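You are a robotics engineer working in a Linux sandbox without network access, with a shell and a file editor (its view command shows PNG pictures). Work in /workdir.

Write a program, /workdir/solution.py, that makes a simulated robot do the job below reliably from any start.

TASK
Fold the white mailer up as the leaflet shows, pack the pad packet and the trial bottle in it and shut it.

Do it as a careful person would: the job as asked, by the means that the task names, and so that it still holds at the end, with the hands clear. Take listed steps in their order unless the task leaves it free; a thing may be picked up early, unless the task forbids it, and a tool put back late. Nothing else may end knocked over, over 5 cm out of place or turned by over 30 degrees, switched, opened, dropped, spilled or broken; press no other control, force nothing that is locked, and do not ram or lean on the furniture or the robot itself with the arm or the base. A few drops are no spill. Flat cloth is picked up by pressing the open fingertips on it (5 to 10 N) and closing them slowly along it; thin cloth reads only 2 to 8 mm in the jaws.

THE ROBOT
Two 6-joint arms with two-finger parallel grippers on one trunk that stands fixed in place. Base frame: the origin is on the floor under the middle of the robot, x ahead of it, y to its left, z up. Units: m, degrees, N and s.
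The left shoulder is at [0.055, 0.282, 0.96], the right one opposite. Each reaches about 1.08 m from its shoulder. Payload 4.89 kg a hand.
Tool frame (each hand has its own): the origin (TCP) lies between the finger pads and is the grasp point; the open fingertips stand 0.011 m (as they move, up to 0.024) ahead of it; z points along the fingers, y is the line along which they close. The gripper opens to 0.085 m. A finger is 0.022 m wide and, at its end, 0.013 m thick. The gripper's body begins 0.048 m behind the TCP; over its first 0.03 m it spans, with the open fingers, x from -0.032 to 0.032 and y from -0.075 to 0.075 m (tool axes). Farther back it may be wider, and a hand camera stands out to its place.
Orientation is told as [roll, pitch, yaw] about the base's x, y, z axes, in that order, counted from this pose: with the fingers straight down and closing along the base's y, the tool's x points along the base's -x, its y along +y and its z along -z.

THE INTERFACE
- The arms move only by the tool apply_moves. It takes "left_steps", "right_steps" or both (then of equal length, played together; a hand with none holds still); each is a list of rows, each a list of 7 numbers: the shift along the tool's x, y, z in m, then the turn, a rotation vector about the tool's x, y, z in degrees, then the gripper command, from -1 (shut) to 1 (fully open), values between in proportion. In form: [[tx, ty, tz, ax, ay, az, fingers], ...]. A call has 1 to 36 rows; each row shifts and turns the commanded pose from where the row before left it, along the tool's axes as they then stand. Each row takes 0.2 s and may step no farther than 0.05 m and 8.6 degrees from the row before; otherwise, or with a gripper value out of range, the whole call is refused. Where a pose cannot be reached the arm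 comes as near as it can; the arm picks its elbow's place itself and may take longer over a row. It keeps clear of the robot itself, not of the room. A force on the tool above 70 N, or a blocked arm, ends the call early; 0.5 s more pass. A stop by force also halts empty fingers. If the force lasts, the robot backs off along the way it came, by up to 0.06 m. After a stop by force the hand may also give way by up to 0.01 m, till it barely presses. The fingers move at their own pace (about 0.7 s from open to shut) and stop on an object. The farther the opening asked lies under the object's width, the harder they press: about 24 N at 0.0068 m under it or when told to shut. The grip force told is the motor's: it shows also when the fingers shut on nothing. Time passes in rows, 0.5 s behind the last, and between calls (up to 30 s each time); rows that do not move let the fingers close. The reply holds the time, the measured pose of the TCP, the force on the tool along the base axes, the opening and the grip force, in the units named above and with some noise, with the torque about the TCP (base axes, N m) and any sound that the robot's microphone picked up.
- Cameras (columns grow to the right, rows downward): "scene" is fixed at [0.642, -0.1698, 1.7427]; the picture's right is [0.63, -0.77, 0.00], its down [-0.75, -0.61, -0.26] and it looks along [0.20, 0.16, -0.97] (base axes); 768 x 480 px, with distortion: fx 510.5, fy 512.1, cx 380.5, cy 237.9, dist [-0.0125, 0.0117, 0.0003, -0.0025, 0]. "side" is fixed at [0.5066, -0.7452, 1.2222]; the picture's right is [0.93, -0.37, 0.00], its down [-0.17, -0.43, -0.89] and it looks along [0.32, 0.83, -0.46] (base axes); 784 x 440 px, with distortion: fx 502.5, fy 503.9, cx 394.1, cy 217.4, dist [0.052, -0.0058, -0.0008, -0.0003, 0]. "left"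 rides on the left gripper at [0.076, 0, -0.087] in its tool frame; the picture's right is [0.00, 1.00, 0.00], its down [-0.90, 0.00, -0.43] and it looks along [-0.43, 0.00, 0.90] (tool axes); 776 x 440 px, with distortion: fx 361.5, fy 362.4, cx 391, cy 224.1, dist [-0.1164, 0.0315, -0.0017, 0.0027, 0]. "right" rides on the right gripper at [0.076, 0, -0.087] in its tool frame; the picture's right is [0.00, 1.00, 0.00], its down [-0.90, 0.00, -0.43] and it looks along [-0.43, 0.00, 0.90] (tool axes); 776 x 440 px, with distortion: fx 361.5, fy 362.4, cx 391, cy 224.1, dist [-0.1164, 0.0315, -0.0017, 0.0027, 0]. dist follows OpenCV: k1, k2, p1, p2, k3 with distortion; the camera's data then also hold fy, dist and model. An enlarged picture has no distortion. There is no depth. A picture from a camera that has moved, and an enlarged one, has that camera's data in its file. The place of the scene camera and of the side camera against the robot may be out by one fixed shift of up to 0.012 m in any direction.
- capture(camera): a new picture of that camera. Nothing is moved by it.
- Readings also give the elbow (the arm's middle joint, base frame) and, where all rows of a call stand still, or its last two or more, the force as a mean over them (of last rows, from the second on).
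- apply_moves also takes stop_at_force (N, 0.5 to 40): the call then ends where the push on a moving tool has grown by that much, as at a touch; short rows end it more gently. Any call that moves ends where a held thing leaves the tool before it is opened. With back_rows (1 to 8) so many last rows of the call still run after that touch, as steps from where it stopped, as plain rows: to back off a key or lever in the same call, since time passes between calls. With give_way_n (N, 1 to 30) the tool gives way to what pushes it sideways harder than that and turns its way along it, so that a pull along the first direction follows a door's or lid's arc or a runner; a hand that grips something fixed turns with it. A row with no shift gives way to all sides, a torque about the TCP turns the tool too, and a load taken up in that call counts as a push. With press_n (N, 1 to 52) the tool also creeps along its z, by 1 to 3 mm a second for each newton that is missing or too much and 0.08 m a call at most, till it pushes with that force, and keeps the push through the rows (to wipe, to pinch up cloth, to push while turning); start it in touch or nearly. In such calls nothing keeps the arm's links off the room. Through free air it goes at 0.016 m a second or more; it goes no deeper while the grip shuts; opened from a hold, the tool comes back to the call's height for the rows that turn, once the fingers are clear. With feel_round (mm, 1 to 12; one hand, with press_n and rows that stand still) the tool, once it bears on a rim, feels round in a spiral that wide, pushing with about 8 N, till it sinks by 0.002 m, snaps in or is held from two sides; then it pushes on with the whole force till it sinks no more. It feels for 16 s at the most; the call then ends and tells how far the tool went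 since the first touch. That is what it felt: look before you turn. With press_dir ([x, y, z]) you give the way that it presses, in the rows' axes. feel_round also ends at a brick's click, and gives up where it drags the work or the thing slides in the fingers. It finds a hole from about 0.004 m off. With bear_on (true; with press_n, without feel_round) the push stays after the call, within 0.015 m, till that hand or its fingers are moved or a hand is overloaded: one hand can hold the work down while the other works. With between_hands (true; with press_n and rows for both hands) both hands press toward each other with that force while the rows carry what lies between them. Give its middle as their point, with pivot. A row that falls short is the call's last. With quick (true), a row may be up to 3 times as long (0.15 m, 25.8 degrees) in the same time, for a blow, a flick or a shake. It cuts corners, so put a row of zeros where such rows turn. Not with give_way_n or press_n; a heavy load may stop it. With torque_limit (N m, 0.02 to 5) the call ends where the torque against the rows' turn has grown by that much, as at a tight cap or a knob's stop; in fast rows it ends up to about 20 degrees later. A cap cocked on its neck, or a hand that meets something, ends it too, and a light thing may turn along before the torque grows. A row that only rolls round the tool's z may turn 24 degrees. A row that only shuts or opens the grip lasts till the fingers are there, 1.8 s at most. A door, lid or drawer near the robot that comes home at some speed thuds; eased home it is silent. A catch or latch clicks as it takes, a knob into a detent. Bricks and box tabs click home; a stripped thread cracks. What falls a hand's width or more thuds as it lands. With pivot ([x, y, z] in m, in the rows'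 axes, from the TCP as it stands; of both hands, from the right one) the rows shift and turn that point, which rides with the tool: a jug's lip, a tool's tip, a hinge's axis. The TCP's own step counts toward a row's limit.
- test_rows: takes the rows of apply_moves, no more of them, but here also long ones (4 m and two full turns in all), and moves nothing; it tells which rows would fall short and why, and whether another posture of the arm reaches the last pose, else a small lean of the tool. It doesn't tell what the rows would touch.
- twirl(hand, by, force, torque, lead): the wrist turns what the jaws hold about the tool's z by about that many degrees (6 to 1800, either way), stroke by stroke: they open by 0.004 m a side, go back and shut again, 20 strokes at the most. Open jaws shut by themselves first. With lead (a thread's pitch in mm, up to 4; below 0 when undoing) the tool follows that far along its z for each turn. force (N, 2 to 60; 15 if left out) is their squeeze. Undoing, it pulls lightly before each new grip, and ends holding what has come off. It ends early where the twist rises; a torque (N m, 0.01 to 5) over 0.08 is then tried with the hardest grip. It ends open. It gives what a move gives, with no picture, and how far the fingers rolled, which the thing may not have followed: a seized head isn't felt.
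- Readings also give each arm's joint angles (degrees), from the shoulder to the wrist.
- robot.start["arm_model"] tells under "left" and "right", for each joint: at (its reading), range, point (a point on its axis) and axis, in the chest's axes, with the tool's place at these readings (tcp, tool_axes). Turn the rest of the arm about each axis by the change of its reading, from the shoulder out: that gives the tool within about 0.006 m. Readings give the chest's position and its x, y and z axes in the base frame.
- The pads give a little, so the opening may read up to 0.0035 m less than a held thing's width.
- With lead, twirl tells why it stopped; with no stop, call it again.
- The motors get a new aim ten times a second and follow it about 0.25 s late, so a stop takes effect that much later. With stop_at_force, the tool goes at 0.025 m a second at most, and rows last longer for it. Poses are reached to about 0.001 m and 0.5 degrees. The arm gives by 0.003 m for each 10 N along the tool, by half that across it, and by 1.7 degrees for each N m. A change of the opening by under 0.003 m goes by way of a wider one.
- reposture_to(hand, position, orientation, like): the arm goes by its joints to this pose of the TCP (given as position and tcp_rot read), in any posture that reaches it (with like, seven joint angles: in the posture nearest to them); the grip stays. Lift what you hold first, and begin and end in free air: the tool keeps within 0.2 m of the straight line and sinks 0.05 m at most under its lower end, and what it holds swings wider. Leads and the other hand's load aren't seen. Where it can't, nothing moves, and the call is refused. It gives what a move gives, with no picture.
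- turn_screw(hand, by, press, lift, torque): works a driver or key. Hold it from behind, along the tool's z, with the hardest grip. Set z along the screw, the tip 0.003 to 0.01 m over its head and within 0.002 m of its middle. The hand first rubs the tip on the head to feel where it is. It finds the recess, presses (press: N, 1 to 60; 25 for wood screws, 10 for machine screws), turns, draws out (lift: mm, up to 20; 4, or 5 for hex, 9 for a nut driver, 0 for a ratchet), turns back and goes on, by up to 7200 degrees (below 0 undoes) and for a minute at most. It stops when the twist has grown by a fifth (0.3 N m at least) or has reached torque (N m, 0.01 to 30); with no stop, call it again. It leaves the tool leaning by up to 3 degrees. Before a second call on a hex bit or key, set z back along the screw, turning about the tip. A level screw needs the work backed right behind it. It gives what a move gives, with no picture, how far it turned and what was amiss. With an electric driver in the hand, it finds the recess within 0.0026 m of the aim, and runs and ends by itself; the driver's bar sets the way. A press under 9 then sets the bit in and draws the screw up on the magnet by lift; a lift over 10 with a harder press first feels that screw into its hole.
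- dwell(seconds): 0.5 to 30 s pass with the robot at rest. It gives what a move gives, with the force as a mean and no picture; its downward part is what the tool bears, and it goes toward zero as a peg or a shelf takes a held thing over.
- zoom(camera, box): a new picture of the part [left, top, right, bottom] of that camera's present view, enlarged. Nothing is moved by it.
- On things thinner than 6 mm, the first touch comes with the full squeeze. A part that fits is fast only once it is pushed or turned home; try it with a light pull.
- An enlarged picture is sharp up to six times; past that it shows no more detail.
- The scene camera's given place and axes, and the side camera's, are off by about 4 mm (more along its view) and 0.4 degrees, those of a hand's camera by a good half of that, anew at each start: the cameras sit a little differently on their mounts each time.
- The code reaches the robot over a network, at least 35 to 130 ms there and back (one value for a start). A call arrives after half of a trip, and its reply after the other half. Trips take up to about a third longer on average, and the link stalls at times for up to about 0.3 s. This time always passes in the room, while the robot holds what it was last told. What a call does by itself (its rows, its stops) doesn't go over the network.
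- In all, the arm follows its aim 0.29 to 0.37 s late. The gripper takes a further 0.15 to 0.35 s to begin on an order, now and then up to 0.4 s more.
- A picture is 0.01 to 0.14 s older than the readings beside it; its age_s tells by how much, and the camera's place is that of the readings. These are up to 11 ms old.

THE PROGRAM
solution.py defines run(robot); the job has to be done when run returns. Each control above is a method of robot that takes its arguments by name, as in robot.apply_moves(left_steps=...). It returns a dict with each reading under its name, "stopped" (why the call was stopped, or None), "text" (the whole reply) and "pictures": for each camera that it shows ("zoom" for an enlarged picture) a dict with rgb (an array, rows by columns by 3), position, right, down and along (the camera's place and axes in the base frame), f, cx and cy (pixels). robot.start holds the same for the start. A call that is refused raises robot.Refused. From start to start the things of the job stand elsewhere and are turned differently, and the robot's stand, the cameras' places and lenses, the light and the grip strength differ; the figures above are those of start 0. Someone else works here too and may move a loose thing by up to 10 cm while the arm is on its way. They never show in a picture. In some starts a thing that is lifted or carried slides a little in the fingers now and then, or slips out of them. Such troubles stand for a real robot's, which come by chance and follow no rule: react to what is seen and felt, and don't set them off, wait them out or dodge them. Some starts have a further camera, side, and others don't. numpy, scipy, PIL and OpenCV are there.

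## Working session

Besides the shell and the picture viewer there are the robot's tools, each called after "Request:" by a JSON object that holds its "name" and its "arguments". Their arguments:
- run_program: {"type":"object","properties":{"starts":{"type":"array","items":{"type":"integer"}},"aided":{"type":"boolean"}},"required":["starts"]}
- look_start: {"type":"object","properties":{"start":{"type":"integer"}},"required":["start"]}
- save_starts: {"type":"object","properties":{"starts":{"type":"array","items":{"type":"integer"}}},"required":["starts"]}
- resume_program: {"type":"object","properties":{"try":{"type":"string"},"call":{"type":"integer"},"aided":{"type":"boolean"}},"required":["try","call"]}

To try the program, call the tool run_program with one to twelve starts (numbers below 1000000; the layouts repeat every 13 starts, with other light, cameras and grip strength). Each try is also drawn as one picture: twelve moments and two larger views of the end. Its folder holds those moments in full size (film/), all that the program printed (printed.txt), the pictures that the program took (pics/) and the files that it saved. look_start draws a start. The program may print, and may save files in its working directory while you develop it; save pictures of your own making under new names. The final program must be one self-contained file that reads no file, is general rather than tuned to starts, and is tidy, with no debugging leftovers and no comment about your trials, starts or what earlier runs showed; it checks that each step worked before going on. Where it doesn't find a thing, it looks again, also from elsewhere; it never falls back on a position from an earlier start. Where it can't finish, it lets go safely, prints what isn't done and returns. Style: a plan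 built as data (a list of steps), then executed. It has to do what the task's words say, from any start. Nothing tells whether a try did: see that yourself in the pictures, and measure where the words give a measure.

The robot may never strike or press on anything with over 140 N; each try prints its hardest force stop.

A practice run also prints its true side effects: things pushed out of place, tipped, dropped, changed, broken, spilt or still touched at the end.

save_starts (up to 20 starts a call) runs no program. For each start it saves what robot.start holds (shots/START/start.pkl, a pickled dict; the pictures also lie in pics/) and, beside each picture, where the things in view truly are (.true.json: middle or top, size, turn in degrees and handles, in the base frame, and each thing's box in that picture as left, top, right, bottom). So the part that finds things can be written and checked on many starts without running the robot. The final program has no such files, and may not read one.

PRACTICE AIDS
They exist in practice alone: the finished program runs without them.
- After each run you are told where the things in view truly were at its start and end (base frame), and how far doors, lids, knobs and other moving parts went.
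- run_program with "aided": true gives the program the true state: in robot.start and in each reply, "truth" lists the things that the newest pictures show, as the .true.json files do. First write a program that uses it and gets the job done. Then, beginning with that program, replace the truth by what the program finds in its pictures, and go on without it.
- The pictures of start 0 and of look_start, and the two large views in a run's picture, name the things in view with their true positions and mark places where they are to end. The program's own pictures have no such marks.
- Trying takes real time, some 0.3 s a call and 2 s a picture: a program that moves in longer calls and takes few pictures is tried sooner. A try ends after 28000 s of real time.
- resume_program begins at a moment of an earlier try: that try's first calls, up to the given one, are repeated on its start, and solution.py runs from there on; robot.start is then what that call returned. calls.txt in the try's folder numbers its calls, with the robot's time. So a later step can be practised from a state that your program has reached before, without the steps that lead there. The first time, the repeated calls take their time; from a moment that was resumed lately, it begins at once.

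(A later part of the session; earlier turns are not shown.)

```bash
cd /workdir && ls -la && cat mk.sh && wc -l src/*.py harness.py
```

```text
total 252
drwxr-xr-x 11 agent agent  4096 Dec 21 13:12 .
drwxr-xr-x 22 root  root   4096 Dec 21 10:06 ..
drwxr-xr-x  2 agent agent  4096 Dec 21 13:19 __pycache__
-rw-r--r--  1 agent agent  9107 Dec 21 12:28 dev.py
-rw-r--r--  1 agent agent 13436 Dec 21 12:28 ex.py
-rw-r--r--  1 agent agent  5058 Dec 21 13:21 harness.py
-rw-r--r--  1 agent agent 15087 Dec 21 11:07 lsim.py
-rwxr-xr-x  1 agent agent   258 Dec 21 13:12 mk.sh
-rw-r--r--  1 agent agent  1019 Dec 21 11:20 mont.py
drwxr-xr-x  2 agent agent  4096 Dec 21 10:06 pics
drwxr-xr-x 50 agent agent  4096 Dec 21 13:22 runs
drwxr-xr-x 35 agent agent  4096 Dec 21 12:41 shots
-rw-r--r--  1 agent agent 62135 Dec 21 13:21 solution.py
drwxr-xr-x  2 agent agent  4096 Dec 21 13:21 src
drwxr-xr-x  3 agent agent  4096 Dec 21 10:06 start0
drwxr-xr-x  2 agent agent  4096 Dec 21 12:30 states
drwxr-xr-x  2 agent agent  4096 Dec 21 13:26 states2
-rw-r--r--  1 agent agent   575 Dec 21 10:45 t1.py
-rw-r--r--  1 agent agent   501 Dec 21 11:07 t2.py
-rw-r--r--  1 agent agent   300 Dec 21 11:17 t3.py
drwxr-xr-x  2 agent agent  4096 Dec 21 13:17 tmp
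-rw-r--r--  1 agent agent  1016 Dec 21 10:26 vis.py
-rw-r--r--  1 agent agent 57069 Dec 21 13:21 work.py
#!/bin/sh
# mk.sh final | dev [stop]
cd /workdir; cat src/*.py > work.py; cp work.py solution.py
if [ "$1" = dev ]; then echo "STOP=${2:-99}" >> solution.py; cat harness.py >> solution.py; fi
python3 -m pyflakes work.py 2>/dev/null; python3 -c "import work"
  180 src/a_base.py
  212 src/b_vision.py
  127 src/c_arms.py
   52 src/d_align.py
  109 src/e_poses.py
  454 src/f_job.py
   38 src/g_plan.py
   81 harness.py
 1253 total
```

```bash
cd /workdir && cat src/a_base.py src/b_vision.py
```

```text
"""Fold a mailer from its flat blank, pack two things in it and shut it.

Lengths are in mm and angles in degrees. Moves at the mailer are given in its own
frame: u to its right, v from the front wall toward the lid, z up from the table.
"""
import re
from collections import namedtuple

import cv2
import numpy as np
from scipy.optimize import least_squares
from scipy.spatial.transform import Rotation

SIDE = {"left": -1, "right": 1}
OTHER = {"left": "right", "right": "left"}
UP = np.array([0.0, 0.0, 1.0])


class Trouble(Exception):
    """A step did not come out as it should."""


# ---------------------------------------------------------------- geometry

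def vec(*values):
    return np.array(values, float)


def cos(angle):
    return np.cos(np.radians(angle))


def sin(angle):
    return np.sin(np.radians(angle))


def unit(vector):
    return np.asarray(vector, float) / np.linalg.norm(vector)


def turn(axis, angle):
    return Rotation.from_rotvec(unit(axis) * np.radians(angle)).as_matrix()


def wrap(angle):
    return (angle + 180) % 360 - 180


def span(first, last, step):
    """Evenly spaced values from first to last, at most step apart."""
    return np.linspace(first, last, int(np.ceil(abs(last - first) / step)) + 1)


def fingertip_lead(width):
    """How far the fingertips stand ahead of the TCP; the fingers swing on links."""
    return np.sqrt(57.5 ** 2 - (width / 2 - 5.7) ** 2) - 33


class Pose(namedtuple("Pose", "point axes width")):
    """A hand's TCP, its tool axes (columns) and its opening."""

    def moved(self, shift):
        return self._replace(point=self.point + shift)

    def raised(self, height):
        return self.moved(UP * height)

    def backed(self, distance):
        return self.moved(-self.axes[:, 2] * distance)

    def opened(self, width):
        return self._replace(width=width)


class Frame:
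    """A frame that lies level, placed in the base frame."""

    def __init__(self, x, y, z, yaw):
        self.origin, self.yaw, self.axes = vec(x, y, z), yaw, turn(UP, yaw)

    def point(self, local):
        return self.origin + np.asarray(local, float) @ self.axes.T

    def local(self, point):
        return (point - self.origin) @ self.axes

    def way(self, *local):
        return self.axes @ vec(*local)

    def pose(self, tip, along=(0, 0, -1), camera=(0, -1, 0), width=0, offset=(0, 0, 0)):
        """The pose with the fingertips' middle (plus offset, in tool axes) at tip."""
        z = unit(along)
        y = unit(np.cross(z, camera))
        axes = self.axes @ np.column_stack([np.cross(y, z), y, z])
        return Pose(self.point(tip) - axes @ (UP * fingertip_lead(width) + offset), axes, width)


# ---------------------------------------------------------------- the mailer

CARD = 1.5
HALF_WIDTH, HALF_DEPTH, WALL_HEIGHT, LID_DEPTH = 85.5, 53.5, 63.9, 104.8
FRONT_HALF, LID_HALF = 83.4, 77.5
BALANCE_POINT = vec(0, 56, 0)
GOODS = {"pad packet": (80, 55), "trial bottle": (95, 46)}
GOODS_HEIGHT = 20

Panel = namedtuple("Panel", "parent hinge axis outline")


def oblong(u0, u1, v0, v1):
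    return [(u0, v0), (u1, v0), (u1, v1), (u0, v1)]


def arc(u, v, radius, first, last):
    return [(u + radius * cos(a), v + radius * sin(a)) for a in span(first, last, 22.5)]


def blank_panels():
    """The panels of the flat blank, each after the one it hangs on."""
    ear = [(83.4, 55), (129, 55), (133, 59), (133, 100), (108, 113.7), (83.4, 115.5)]
    wing = [(77.5, 120), (88, 121.5), (98, 126), (108, 133), (121, 147), (133.3, 163),
            (133.3, 197.5), (77.5, 217)]
    inner = [(154.8, 51.5), (216.5, 48.2), (216.5, 38), (217.9, 37.9), (217.9, 19.1), (216.5, 19)]
    front = [(83.4, -117.2), (83.4, -53.5), (-83.4, -53.5), (-83.4, -117.2)] + arc(0, -117.2, 10.5, 180, 0)
    flap = [(-73.3, 222.2), (73.3, 222.2)] + arc(51.3, 258.5, 22, 0, 90) + arc(-51.3, 258.5, 22, 90, 180)
    panels = {
        "base": Panel(None, None, None, oblong(-85.5, 85.5, -53.5, 53.5)),
        "front wall": Panel("base", (0, -53.5, 0), (-1, 0, 0), front),
        "back wall": Panel("base", (0, 53.5, 0), (1, 0, 0), oblong(-83.4, 83.4, 53.5, 117.4)),
        "lid": Panel("back wall", (0, 117.4, 0), (1, 0, 0), oblong(-77.5, 77.5, 117.4, 222.2)),
        "flap": Panel("lid", (0, 222.2, 0), (1, 0, 0), flap),
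    }
    for side, s in SIDE.items():
        for name, parent, outline in (
                ("front ear", "front wall", [(u, -v) for u, v in ear]),
                ("back ear", "back wall", ear),
                ("wing", "lid", wing),
                ("outer wall", "base", oblong(85.5, 149.9, -54.3, 54.3)),
                ("wall top", f"{side} outer wall", oblong(149.9, 154.8, -52, 52)),
                ("inner wall", f"{side} wall top", inner + [(u, -v) for u, v in inner[::-1]])):
            panels[f"{side} {name}"] = Panel(
                parent, (s * outline[0][0], 0, 0), (0, -s, 0), [(s * u, v) for u, v in outline])
    return panels


def rim_of(outline, spacing=4):
    """Points along an outline, and the outward normal at each."""
    corners = np.array([(u, v, 0.0) for u, v in outline])
    if cv2.contourArea(corners[:, :2].astype(np.float32), True) < 0:
        corners = corners[::-1]
    points, normals = [], []
    for a, b in zip(corners, np.roll(corners, -1, 0)):
        count = int(np.ceil(np.linalg.norm(b - a) / spacing))
        points += [a + (b - a) * (i + 0.5) / count for i in range(count)]
        normals += [unit(np.cross(b - a, UP))] * count
    return np.array(points), np.array(normals)


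PANELS = blank_panels()
RIMS = {name: rim_of(panel.outline) for name, panel in PANELS.items()}


def frame_of(state):
    return Frame(state["x"], state["y"], state["z"], state["yaw"])


def place_panels(state):
    """Each panel's (rotation, shift) for a state: the mailer's place and its hinge angles."""
    frame = frame_of(state)
    placed = {"base": (frame.axes, frame.point(UP * CARD / 2))}
    for name, panel in PANELS.items():
        if panel.parent:
            axes, shift = placed[panel.parent]
            if state.get(name):
                fold = turn(panel.axis, state[name])
                axes, shift = axes @ fold, shift + axes @ (panel.hinge - fold @ panel.hinge)
            placed[name] = axes, shift
    return placed


# ---------------------------------------------------------------- seeing

TABLE_GUESS = 740
MAP_CORNER, MAP_CELL, MAP_SHAPE = vec(300, -760), 2, (520, 760)


class Picture:
    """A camera picture, with maps of what looks like the table and what like paper."""

    def __init__(self, camera, data):
        self.camera, self.data = camera, data
        self.place = np.array(data["position"]) * 1000
        self.axes = np.array([data["right"], data["down"], data["along"]], float)
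        rgb = cv2.GaussianBlur(np.asarray(data["rgb"], np.float32), (0, 0), 0.7)
        warmth = np.log((rgb[..., 0] + 2) / (rgb[..., 2] + 2))
        lit = rgb[..., 0] > 60
        brown = np.clip((warmth - np.percentile(warmth[lit], 92) + 0.5) / 0.3, 0, 1)
        self.brown = (brown * (rgb[..., 0] > 35)).astype(np.float32)
        self.light = rgb[..., 2] / np.median(rgb[..., 2][self.brown > 0.9])
        self.paper = (1 - self.brown) * np.clip((self.light - 1) / 0.6, 0, 1)
        self.lit = lit.astype(np.float32)

    def project(self, points, state):
        """Pixels of base-frame points; the state holds each camera's mounting error."""
        error = vec(*(state.get((self.camera, i), 0) for i in range(6)))
        local = (points - self.place) @ self.axes.T - error[:3]
        local = local - np.cross(np.radians(error[3:]), local)
        depth = np.maximum(local[..., 2], 1)
        x, y = np.clip(local[..., 0] / depth, -2, 2), np.clip(local[..., 1] / depth, -2, 2)
        k1, k2, p1, p2, k3 = self.data.get("dist", np.zeros(5))
        r = x * x + y * y
        bend = 1 + r * (k1 + r * (k2 + r * k3))
        x, y = (x * bend + 2 * p1 * x * y + p2 * (r + 2 * x * x),
                y * bend + p1 * (r + 2 * y * y) + 2 * p2 * x * y)
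        return np.stack([self.data["cx"] + self.data["f"] * x,
                         self.data["cy"] + self.data.get("fy", self.data["f"]) * y], -1)

    def scale(self, points):
        """Pixels per mm at these points."""
        return self.data["f"] / np.linalg.norm(points - self.place, axis=-1)

    def shows(self, pixels, margin=4):
        return ((pixels > margin) & (pixels < vec(*self.light.shape[::-1]) - 1 - margin)).all(-1)

    @staticmethod
    def sample(layer, pixels):
        grid = pixels.reshape(len(pixels), -1, 2).astype(np.float32)
        return cv2.remap(layer, grid, None, cv2.INTER_LINEAR).reshape(pixels.shape[:-1])

    def from_above(self, layer, height, state):
        """A layer laid out on a level map at that height; rows run along x, columns along y."""
        cells = MAP_CORNER + np.moveaxis(np.indices(MAP_SHAPE), 0, -1) * MAP_CELL
        return self.sample(layer, self.project(np.dstack([cells, np.full(MAP_SHAPE, height)]), state))

    def find_steps(self, layer, pixels, normals, reach):
        """Along each normal, where the layer drops most steeply, and by how much."""
        offsets = np.arange(-np.ceil(reach) - 2, np.ceil(reach) + 2.1, 0.5)
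        profile = self.sample(layer, pixels[:, None] + normals[:, None] * offsets[:, None])
        drop = profile[:, :-4] - profile[:, 4:]
        best = drop[:, 1:-1].argmax(1) + 1
        before, peak, after = (drop[np.arange(len(best)), best + i] for i in (-1, 0, 1))
        finer = np.clip((after - before) / np.maximum(4 * peak - 2 * before - 2 * after, 1e-6), -0.5, 0.5)
        return pixels + normals * (offsets[best + 2] + finer / 2)[:, None], peak


def rim_points(picture, placed):
    """The rims of all panels, on the faces that the camera sees, and their outward normals."""
    points, normals = [], []
    for name, (axes, shift) in placed.items():
        face = axes[:, 2] * np.sign((picture.place - shift) @ axes[:, 2]) * CARD / 2
        points.append(RIMS[name][0] @ axes.T + shift + face)
        normals.append(RIMS[name][1] @ axes.T)
    return np.concatenate(points), np.concatenate(normals)


RIM_OWNER = np.concatenate([[name] * len(RIMS[name][0]) for name in PANELS])


def fill_panels(shape, pixels):
    """A mask of the panels, given the pixel of each rim point."""
    mask = np.zeros(shape, np.float32)
    for name in PANELS:
        cv2.fillPoly(mask, [np.round(pixels[RIM_OWNER == name] * 8).astype(np.int32)], 1, shift=3)
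    return mask


def silhouette(picture, state):
    return fill_panels(picture.light.shape, picture.project(rim_points(picture, place_panels(state))[0], state))


def match_outline(picture, state, reach):
    """Pair the mailer's expected silhouette with paper edges within reach (mm).

    Gives the rim points' indices, the edges' pixels and normals, and which of them were found.
    """
    points, outward = rim_points(picture, place_panels(state))
    pixels = picture.project(points, state)
    tangent = np.concatenate([np.gradient(pixels[RIM_OWNER == name], axis=0) for name in PANELS])
    normals = tangent[:, ::-1] * (1, -1) / (np.linalg.norm(tangent, axis=1)[:, None] + 1e-9)
    normals *= np.sign(((picture.project(points + outward, state) - pixels) * normals).sum(1))[:, None]
    cover = fill_panels(picture.light.shape, pixels)
    index = np.flatnonzero(picture.shows(pixels, 8)
                           & (picture.sample(cover, pixels + 3 * normals) < 0.01)
                           & (picture.sample(cover, pixels + 6 * normals) < 0.01)
                           & (picture.sample(cover, pixels - 3 * normals) > 0.99))
    if not len(index):
        return index, np.zeros((0, 2)), np.zeros((0, 2)), np.zeros(0, bool)
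    normals = normals[index]
    edges, drop = picture.find_steps(
        picture.light, pixels[index], normals, max(2, reach * np.median(picture.scale(points[index]))))
    found = ((drop > 0.15) & picture.shows(edges) & (picture.sample(picture.paper, edges - 3 * normals) > 0.4)
             & (picture.sample(picture.lit, edges + 4 * normals) > 0.9))
    return index, edges, normals, found


def fit_mailer(pictures, state, spread, reaches=(10, 5, 2.5, 1.5)):
    """Fit the state's entries named in spread (their expected errors) to the pictures.

    Gives the new state and the share of the expected silhouette that the pictures bear out.
    """
    prior, sigma = vec(*(state.get(key, 0) for key in spread)), vec(*spread.values())
    values = prior

    def misses(values):
        trial = {**state, **dict(zip(spread, values))}
        placed = place_panels(trial)
        return np.concatenate([
            ((picture.project(rim_points(picture, placed)[0][index], trial) - edges) * normals).sum(1)[found]
            for picture, (index, edges, normals, found) in zip(pictures, matches)])

    for reach in reaches:
        matches = [match_outline(picture, state, reach) for picture in pictures]
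        soft = 0.3 + reach / 5
        for _ in range(3):
            miss = misses(values)
            slope = np.column_stack([misses(values + step) - miss for step in np.diag(sigma) * 0.01]) * 100
            weighted = slope.T / (1 + (miss / soft) ** 2)
            values = values - sigma * np.linalg.solve(
                weighted @ slope + np.eye(len(sigma)), weighted @ miss + (values - prior) / sigma)
        state = {**state, **dict(zip(spread, values))}
    expected = sum(len(match[0]) for match in matches)
    return state, (abs(misses(values)) < 1.5).sum() / max(expected, 60)


def search_mailer(picture, state, yaws):
    """The place and the yaw at which the mailer's silhouette fits the paper in a picture best."""
    cell, radius, border = 2 * MAP_CELL, 70, 24
    evidence = np.pad(picture.from_above(picture.paper - picture.brown, state["z"], state)[::2, ::2], border)
    best = (-np.inf,)
    for yaw in yaws:
        trial = {**state, "yaw": yaw}
        middle = frame_of(trial).point(BALANCE_POINT)
        points = rim_points(picture, place_panels(trial))[0] - picture.place
        cast = picture.place + points * (middle[2] - picture.place[2]) / points[:, 2:]
        shape = fill_panels((2 * radius + 1,) * 2, (cast - middle)[:, 1::-1] / cell + radius)
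        ring = cv2.dilate(shape, np.ones((11, 11))) - shape
        score = cv2.matchTemplate(evidence, shape / shape.sum() - ring / ring.sum(), cv2.TM_CCORR)
        spot = MAP_CORNER + (vec(*np.unravel_index(score.argmax(), score.shape)) + radius - border) * cell
        best = max(best, (score.max(), yaw, *(spot - middle[:2] + (state["x"], state["y"]))))
    return {**state, "yaw": best[1], "x": best[2], "y": best[3]}


def paper_share(pictures, state, angles):
    """How much paper shows where panels would stick out if their hinges stood at these angles."""
    paper = area = 0
    for picture in pictures:
        extra = (silhouette(picture, {**state, **angles}) > cv2.dilate(silhouette(picture, state), np.ones((7, 7))))
        paper += (picture.paper * extra).sum()
        area += ((picture.paper + picture.brown) * extra).sum()
    return paper / max(area, 1)


def find_edge(pictures, state):
    """The table's front edge: its x at y = 0 and its slant. None if too little of it shows."""
    steps = 0
    for picture in pictures:
        behind, before = (cv2.blur(picture.from_above(layer, state["z"], state), (1, 5))
                          for layer in (picture.brown, 1 - picture.brown))
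        steps = steps + np.roll(behind, -3, 0) * np.roll(before, 3, 0)
    best = (0,)
    for slant in span(-8, 8, 0.5):
        slope = np.tan(np.radians(slant))
        shear = np.array([[1, 0, 0], [slope, 1, slope * MAP_CORNER[1] / MAP_CELL]])
        lengths = cv2.warpAffine(steps, shear, MAP_SHAPE[::-1]).sum(1) * MAP_CELL
        best = max(best, (lengths.max(), MAP_CORNER[0] + lengths.argmax() * MAP_CELL, slant))
    return best[1:] if best[0] > 250 else None


def find_goods(picture, state):
    """The things to be packed that lie free on the table, by name, each as a frame with u along it."""
    height = state["z"] + GOODS_HEIGHT / 2
    known = np.maximum(picture.brown, cv2.dilate(silhouette(picture, state), np.ones((5, 5))))
    table = picture.from_above(known, height, state)
    things = cv2.morphologyEx((table < 0.5).astype(np.uint8), cv2.MORPH_OPEN, np.ones((3, 3)))
    found = {}
    for contour in cv2.findContours(things, cv2.RETR_LIST, cv2.CHAIN_APPROX_NONE)[0]:
        cells = contour[:, 0, ::-1]
        if not 2500 < cv2.contourArea(contour) * MAP_CELL ** 2 < 9000 or cv2.contourArea(contour, True) > 0:
            continue
        points = np.column_stack([MAP_CORNER + cells * MAP_CELL, np.full(len(cells), height)])
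        _, (a, b), yaw = cv2.minAreaRect(points[:, :2].astype(np.float32))
        frame = Frame(0, 0, state["z"], yaw if a > b else yaw + 90)
        bounds = np.percentile(frame.local(points), (3, 97), axis=0)
        sight = bounds - frame.local(picture.place)
        bounds += vec(1, -1)[:, None] * (abs(sight / sight[:, 2:]) * GOODS_HEIGHT * 0.35 - MAP_CELL / 2)
        middle, size = frame.point(bounds.mean(0)), (bounds[1] - bounds[0])[:2]
        misfit, name = min((np.linalg.norm(size - wanted), name) for name, wanted in GOODS.items())
        if misfit < found.get(name, (14,))[0]:
            found[name] = misfit, Frame(*middle[:2], state["z"], frame.yaw)
    return {name: frame for name, (_, frame) in found.items()}
```

```bash
cd /workdir && cat src/c_arms.py src/d_align.py src/e_poses.py
```

```text
# ---------------------------------------------------------------- the arms

FINGERS_DOWN = np.diag([-1.0, 1.0, -1.0])
FULL_OPENING = 85
ROWS_PER_CALL = 36


def untwisted(along):
    """The tool axes that result from leaning the fingers from straight down to this direction."""
    lean = np.arccos(np.clip(-along[2], -1, 1))
    return Rotation.from_rotvec(np.cross(-UP, along) / np.sinc(lean / np.pi)).as_matrix() @ FINGERS_DOWN


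def twist_of(hand, axes):
    """The tool's twist about its fingers, counted within the range of the last joint."""
    x, y, _ = untwisted(axes[:, 2]).T @ axes[:, 0]
    middle = -35 * SIDE[hand]
    return middle + wrap(np.degrees(np.arctan2(y, x)) - middle)


def rotation_between(a, b):
    return np.degrees(Rotation.from_matrix(a.T @ b).as_rotvec())


def between(hand, a, b, step, bend):
    """Poses from a to b, at most step and bend apart."""
    count = max(1, int(np.ceil(np.linalg.norm(b.point - a.point) / step)))
    twists = twist_of(hand, a.axes), twist_of(hand, b.axes)
    while True:
        shares = np.linspace(0, 1, count + 1)
        axes = [untwisted(unit((1 - k) * a.axes[:, 2] + k * b.axes[:, 2]))
                @ turn(UP, np.interp(k, (0, 1), twists)) for k in shares]
        widest = max(np.linalg.norm(rotation_between(*pair)) for pair in zip(axes, axes[1:]))
        if widest <= bend:
            return [Pose(a.point + k * (b.point - a.point), r, b.width) for k, r in zip(shares, axes)][1:]
        count = int(np.ceil(count * widest / bend))


def from_shoulder(hand, points):
    """The level way to points from the axis of that arm's first joint."""
    return (points - vec(60, -420 * SIDE[hand], 0)) * (1, 1, 0)


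def reach_of(hand, points):
    return np.linalg.norm(from_shoulder(hand, points), axis=-1)


class Arms:
    """Moves the hands through poses and keeps the latest readings."""

    def __init__(self, robot):
        self.robot, self.reading, self.heard = robot, robot.start, ""
        self.aim = {hand: self.measured(hand) for hand in SIDE}
        self.aim_weight = dict.fromkeys(SIDE, 50)

    def measured(self, hand):
        turned = Rotation.from_euler("xyz", self.reading[f"{hand}_tcp_rot"], degrees=True)
        return Pose(vec(*self.reading[f"{hand}_position"]) * 1000, turned.as_matrix() @ FINGERS_DOWN,
                    self.width(hand))

    def width(self, hand):
        return self.reading[f"{hand}_width"] * 1000

    def force(self, hand):
        return vec(*self.reading[f"{hand}_ft_force"])

    def wait(self, seconds):
        self.reading = self.robot.dwell(seconds=seconds)

    def capture(self, *cameras):
        return [Picture(camera, self.robot.capture(camera=camera)["pictures"][camera]) for camera in cameras]

    def move(self, hand, *poses, **options):
        return self.together({hand: poses}, **options)

    def together(self, routes, step=45, bend=8, **options):
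        """Move each hand through its poses, all at once. Tell whether a touch ended the move."""
        paths = {}
        for hand, poses in routes.items():
            paths[hand] = [self.aim[hand]]
            for pose in poses:
                paths[hand] += between(hand, paths[hand][-1], pose, step, bend)
        length = max(map(len, paths.values()))
        paths = {hand: path[1:] + path[-1:] * (length - len(path)) for hand, path in paths.items()}
        for first in range(0, length - 1, ROWS_PER_CALL):
            stop = self.send({hand: path[first:first + ROWS_PER_CALL] for hand, path in paths.items()}, options)
            if stop and "held thing" in stop:
                row = first + int(re.search(r"row (\d+)", stop).group(1)) - 1
                return self.together({hand: path[row:] for hand, path in paths.items()}, step, bend, **options)
            if stop and "stop_at_force" not in options:
                raise Trouble(f"a move was stopped: {stop}")
            if stop:
                return True
        return False

    def send(self, paths, options):
        """One call of apply_moves; gives the reason if it was stopped."""
        rows = {f"{hand}_steps": [
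            [*map(float, (b.point - a.point) @ a.axes / 1000), *map(float, rotation_between(a.axes, b.axes)),
             float(np.clip(2 * b.width / FULL_OPENING - 1, -1, 1))]
            for a, b in zip([self.aim[hand]] + path, path)] for hand, path in paths.items()}
        self.reading = reply = self.robot.apply_moves(**rows, **options)
        self.heard += reply.get("heard") or ""
        short = any("out of reach" in key for key in reply)
        for hand, path in paths.items():
            self.track(hand, path[-1], short or reply["stopped"] or "press_n" in options)
        if short:
            raise Trouble("a pose is out of reach")
        return reply["stopped"]

    def track(self, hand, aim, interrupted):
        """Keep up with the commanded pose. After an interruption it is averaged anew from readings."""
        if interrupted:
            self.aim_weight[hand] = 0
        if interrupted or np.linalg.norm(self.force(hand)) < 2.5:
            self.aim_weight[hand] += 1
            measured, gain = self.measured(hand), 1 / self.aim_weight[hand]
            nudge = Rotation.from_rotvec(np.radians(rotation_between(aim.axes, measured.axes)) * gain)
            aim = Pose(aim.point + (measured.point - aim.point) * gain, aim.axes @ nudge.as_matrix(), aim.width)
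        self.aim[hand] = aim

    def grip(self, hand, width):
        """Set the opening and let the fingers get there."""
        self.move(hand, *[self.aim[hand].opened(width)] * 3)
        return self.width(hand)


# ---------------------------------------------------------------- laying the blank ready

WORK_DEPTH = 64


def pressing_spots():
    """Points (u, v, 0) well inside the blank."""
    card = np.zeros((600, 600), np.uint8)
    for panel in PANELS.values():
        cv2.fillPoly(card, [np.round(np.array(panel.outline)[:, ::-1] + 300).astype(np.int32)], 1)
    room = cv2.distanceTransform(cv2.morphologyEx(card, cv2.MORPH_CLOSE, np.ones((3, 3))), cv2.DIST_L2, 5)
    return np.array([(u, v, 0) for u in range(-175, 176, 25) for v in range(-80, 246, 25)
                     if room[u + 300, v + 300] > 28])


def plan_drag(blank, bench, obstacles):
    """Plan one drag of the blank toward the bench's frame, by a fingertip of each hand pressed on it.

    Gives the two fingertips' paths as complex numbers in the bench's frame, or None.
    """
    def flat(points):
        local = bench.local(points)
        return local[..., 0] + 1j * local[..., 1]

    def reachable(hand, points):
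        reach = reach_of(hand, bench.point(np.stack([points.real, points.imag, 0 * points.real], -1)))
        return ((reach < 890) & (points.imag > 25 - WORK_DEPTH)).all(0)

    middle = flat(blank.point(BALANCE_POINT))
    spots = flat(blank.point(pressing_spots())) - middle
    rim = flat(blank.point(np.concatenate([points[::4] for points, _ in RIMS.values()]))) - middle
    whole_turn, whole_shift = wrap(bench.yaw - blank.yaw), BALANCE_POINT[1] * 1j - middle
    turns = {np.clip(whole_turn, -limit, limit) for limit in (90, 75, 60, 45, 30, 15, 0)}
    choices = [(angle, whole_shift * share) for angle in turns for share in (1, 0.6, 0.3, 0)]
    for angle, shift in sorted(choices, key=lambda choice: -2 * abs(choice[0]) - abs(choice[1]))[:-1]:
        shares = np.linspace(0, 1, 2 + int(abs(angle) / 6 + abs(shift) / 25))[:, None]
        spin, place = np.exp(1j * np.radians(angle) * shares), middle + shift * shares
        swept, paths = place + spin * rim, place + spin * spots
        gaps = [abs(swept - flat(obstacle)).min(1) for obstacle in obstacles] + [490 - WORK_DEPTH - swept.imag.max(1)]
        if any(gap.min() < min(70, gap[0] - 1) for gap in gaps):
            continue
        left, right = paths[:, reachable("left", paths), None], paths[:, None, reachable("right", paths)]
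        slant = abs(np.angle(right - left, deg=True)).max(0)
        apart = abs(right - left)[0]
        cost = abs((left + right)[0] / 2 - middle) + abs(apart - 230) / 2 + slant
        cost[(slant > 48) | (apart < 200)] = np.inf
        if np.isfinite(cost).any():
            i, j = np.unravel_index(cost.argmin(), cost.shape)
            return left[:, i, 0], right[:, 0, j]
    return None


# ---------------------------------------------------------------- poses at the mailer

FRONT = (0, -1, 0)
RIDGE = 6.5
LID_OPEN, LID_HALFWAY, LID_AJAR = 95, 45, 27


def outward(hand):
    return SIDE[hand], 0, 0


def watch_pose(box, hand, v=0):
    """Above and beside the mailer, from where the hand's camera shows all of it."""
    return box.pose((SIDE[hand] * 185, v, 245), camera=outward(hand), width=FULL_OPENING)


def front_wall_pose(box, hand, roll=0, elevation=90, u=52):
    """Pinching the front wall, with the base rolled up about its back crease."""
    s = SIDE[hand]
    crease = vec(s * u, HALF_DEPTH * (1 - 2 * cos(roll)), CARD / 2 + 2 * HALF_DEPTH * sin(roll))
    wall = vec(0, -cos(elevation), sin(elevation))
    return box.pose(crease + 30 * wall, -wall * cos(20) - vec(s * sin(20), 0, 0), outward(hand))


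def back_ear_pose(box, hand, angle):
    """A fingertip low behind a back ear folded by angle, the hand leaning clear of the lid."""
    def by_angle(*values):
        return np.interp(angle, (0, 60, 100, 160), values)

    s, twist = SIDE[hand], by_angle(0, 25, 70, 90)
    ear, behind = vec(s * cos(angle), -sin(angle), 0), vec(s * sin(angle), cos(angle), 0)
    tip = (vec(s * FRONT_HALF, HALF_DEPTH, by_angle(16, 14, 10, 7))
           + by_angle(40, 38, 35, 33) * ear + by_angle(14, 14, 13, 12) * behind)
    along = -s * by_angle(0.85, 0.8, 0.45, 0.2), by_angle(0, 0.05, 0.25, 0.36), -1
    return box.pose(tip, along, (s * cos(twist), -sin(twist), 0))


def front_ear_pose(box, hand, angle):
    """A fingertip behind a front ear folded by angle."""
    s = SIDE[hand]
    ear, behind = vec(s * cos(angle), sin(angle), 0), vec(s * sin(angle), -cos(angle), 0)
    room = CARD / 2 + 11 * abs(behind[1]) + 13 * abs(behind[0])
    return box.pose(vec(s * FRONT_HALF, -HALF_DEPTH, 22) + 33 * ear + room * behind, (-s * 0.15, 0, -1))


def standing_lid_pose(box, hand, angle, u):
    """A fingertip behind the wing of a lid that stands in line with the back wall at angle."""
    s = SIDE[hand]
    return box.pose((s * u, HALF_DEPTH + 125 * cos(angle) + 9, 125 * sin(angle)), (-s * 1.2, -0.1, -1), outward(hand))


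def inner_finger_pose(box, hand, u, z, lean, width, v=-4, pitch=0):
    """At a side wall, by the tip of the finger nearer the middle; the hand leans outward."""
    s = SIDE[hand]
    across = vec(s * cos(lean), 0, -sin(lean))
    return box.pose(vec(s * u, v, z) + across * width / 2, (-s * sin(lean), pitch, -cos(lean)), width=width)


def outer_finger_pose(box, hand, z, lean, width):
    """At a side wall, with the outer finger's tip on the upright wall's face."""
    return inner_finger_pose(box, hand, 86.3 - width * cos(lean), z + width * sin(lean), lean, width)


def astride_pose(box, hand, u, z, lean):
    """At a side wall: the inner fingertip at u and z, the outer one keeping the wall upright."""
    return inner_finger_pose(box, hand, u, z, lean, (86.3 - u) / cos(lean))


class Lid:
    """The lid raised by angle from shut; the back wall leans back a little under an open lid."""

    def __init__(self, box, angle):
        wall = np.interp(angle, (55, LID_OPEN), (89, 84))
        self.box, self.angle = box, angle
        self.hinge = vec(0, HALF_DEPTH + WALL_HEIGHT * cos(wall), CARD / 2 + WALL_HEIGHT * sin(wall))
        self.along, self.inward = vec(0, -cos(angle), sin(angle)), vec(0, -sin(angle), -cos(angle))

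    def point(self, u, along, inward=0):
        return self.hinge + vec(u, 0, 0) + along * self.along + inward * self.inward

    def wing_pose(self, hand, fold, lever=30, along=72):
        """A fingertip on the outside of a wing folded by that angle."""
        s = SIDE[hand]
        wing = vec(s * cos(fold), 0, 0) + sin(fold) * self.inward
        outside = vec(s * sin(fold), 0, 0) - cos(fold) * self.inward
        room = CARD / 2 + np.interp(fold, (0, 45, 90, 130), (13, 7, 2, 5))
        tip = self.point(s * LID_HALF, along) + lever * wing + room * outside - 6 * UP
        return self.box.pose(tip, (-s * cos(20), 0, -sin(20)), UP)

    def pinch_pose(self, hand, width=5.5, u=56, along=55, gap=0):
        """The jaws round the lid's side, one pad at gap from its outer face."""
        side = vec(*outward(hand))
        across = sin(3) * side + cos(3) * self.inward
        fingers = cos(35) * (sin(3) * self.inward - cos(3) * side) - sin(35) * self.along
        tip = self.point(SIDE[hand] * u, along, -CARD / 2 - gap) + across * width / 2
        return self.box.pose(tip, fingers, self.along, width)

    def flap_pose(self, hand, fold):
        """A fingertip's rounded corner on the outside of the flap folded by that angle."""
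        slope, lean = self.angle - fold, np.interp(fold, (0, 40), (0, 30))
        flap, outside = vec(0, -cos(slope), sin(slope)), vec(0, sin(slope), cos(slope))
        tip = self.point(SIDE[hand] * 10, LID_DEPTH) + 27 * flap + (5 + CARD / 2) * outside
        return self.box.pose(tip, (0, sin(lean), -cos(lean)), offset=(np.interp(fold, (0, 40), (6, -6)), 0, -5))

    def press_pose(self, hand):
        """A fingertip's rounded corner on top of the lid."""
        return self.box.pose(self.point(SIDE[hand] * 5, 85, -5 - CARD / 2), offset=(6, 0, -5))
```

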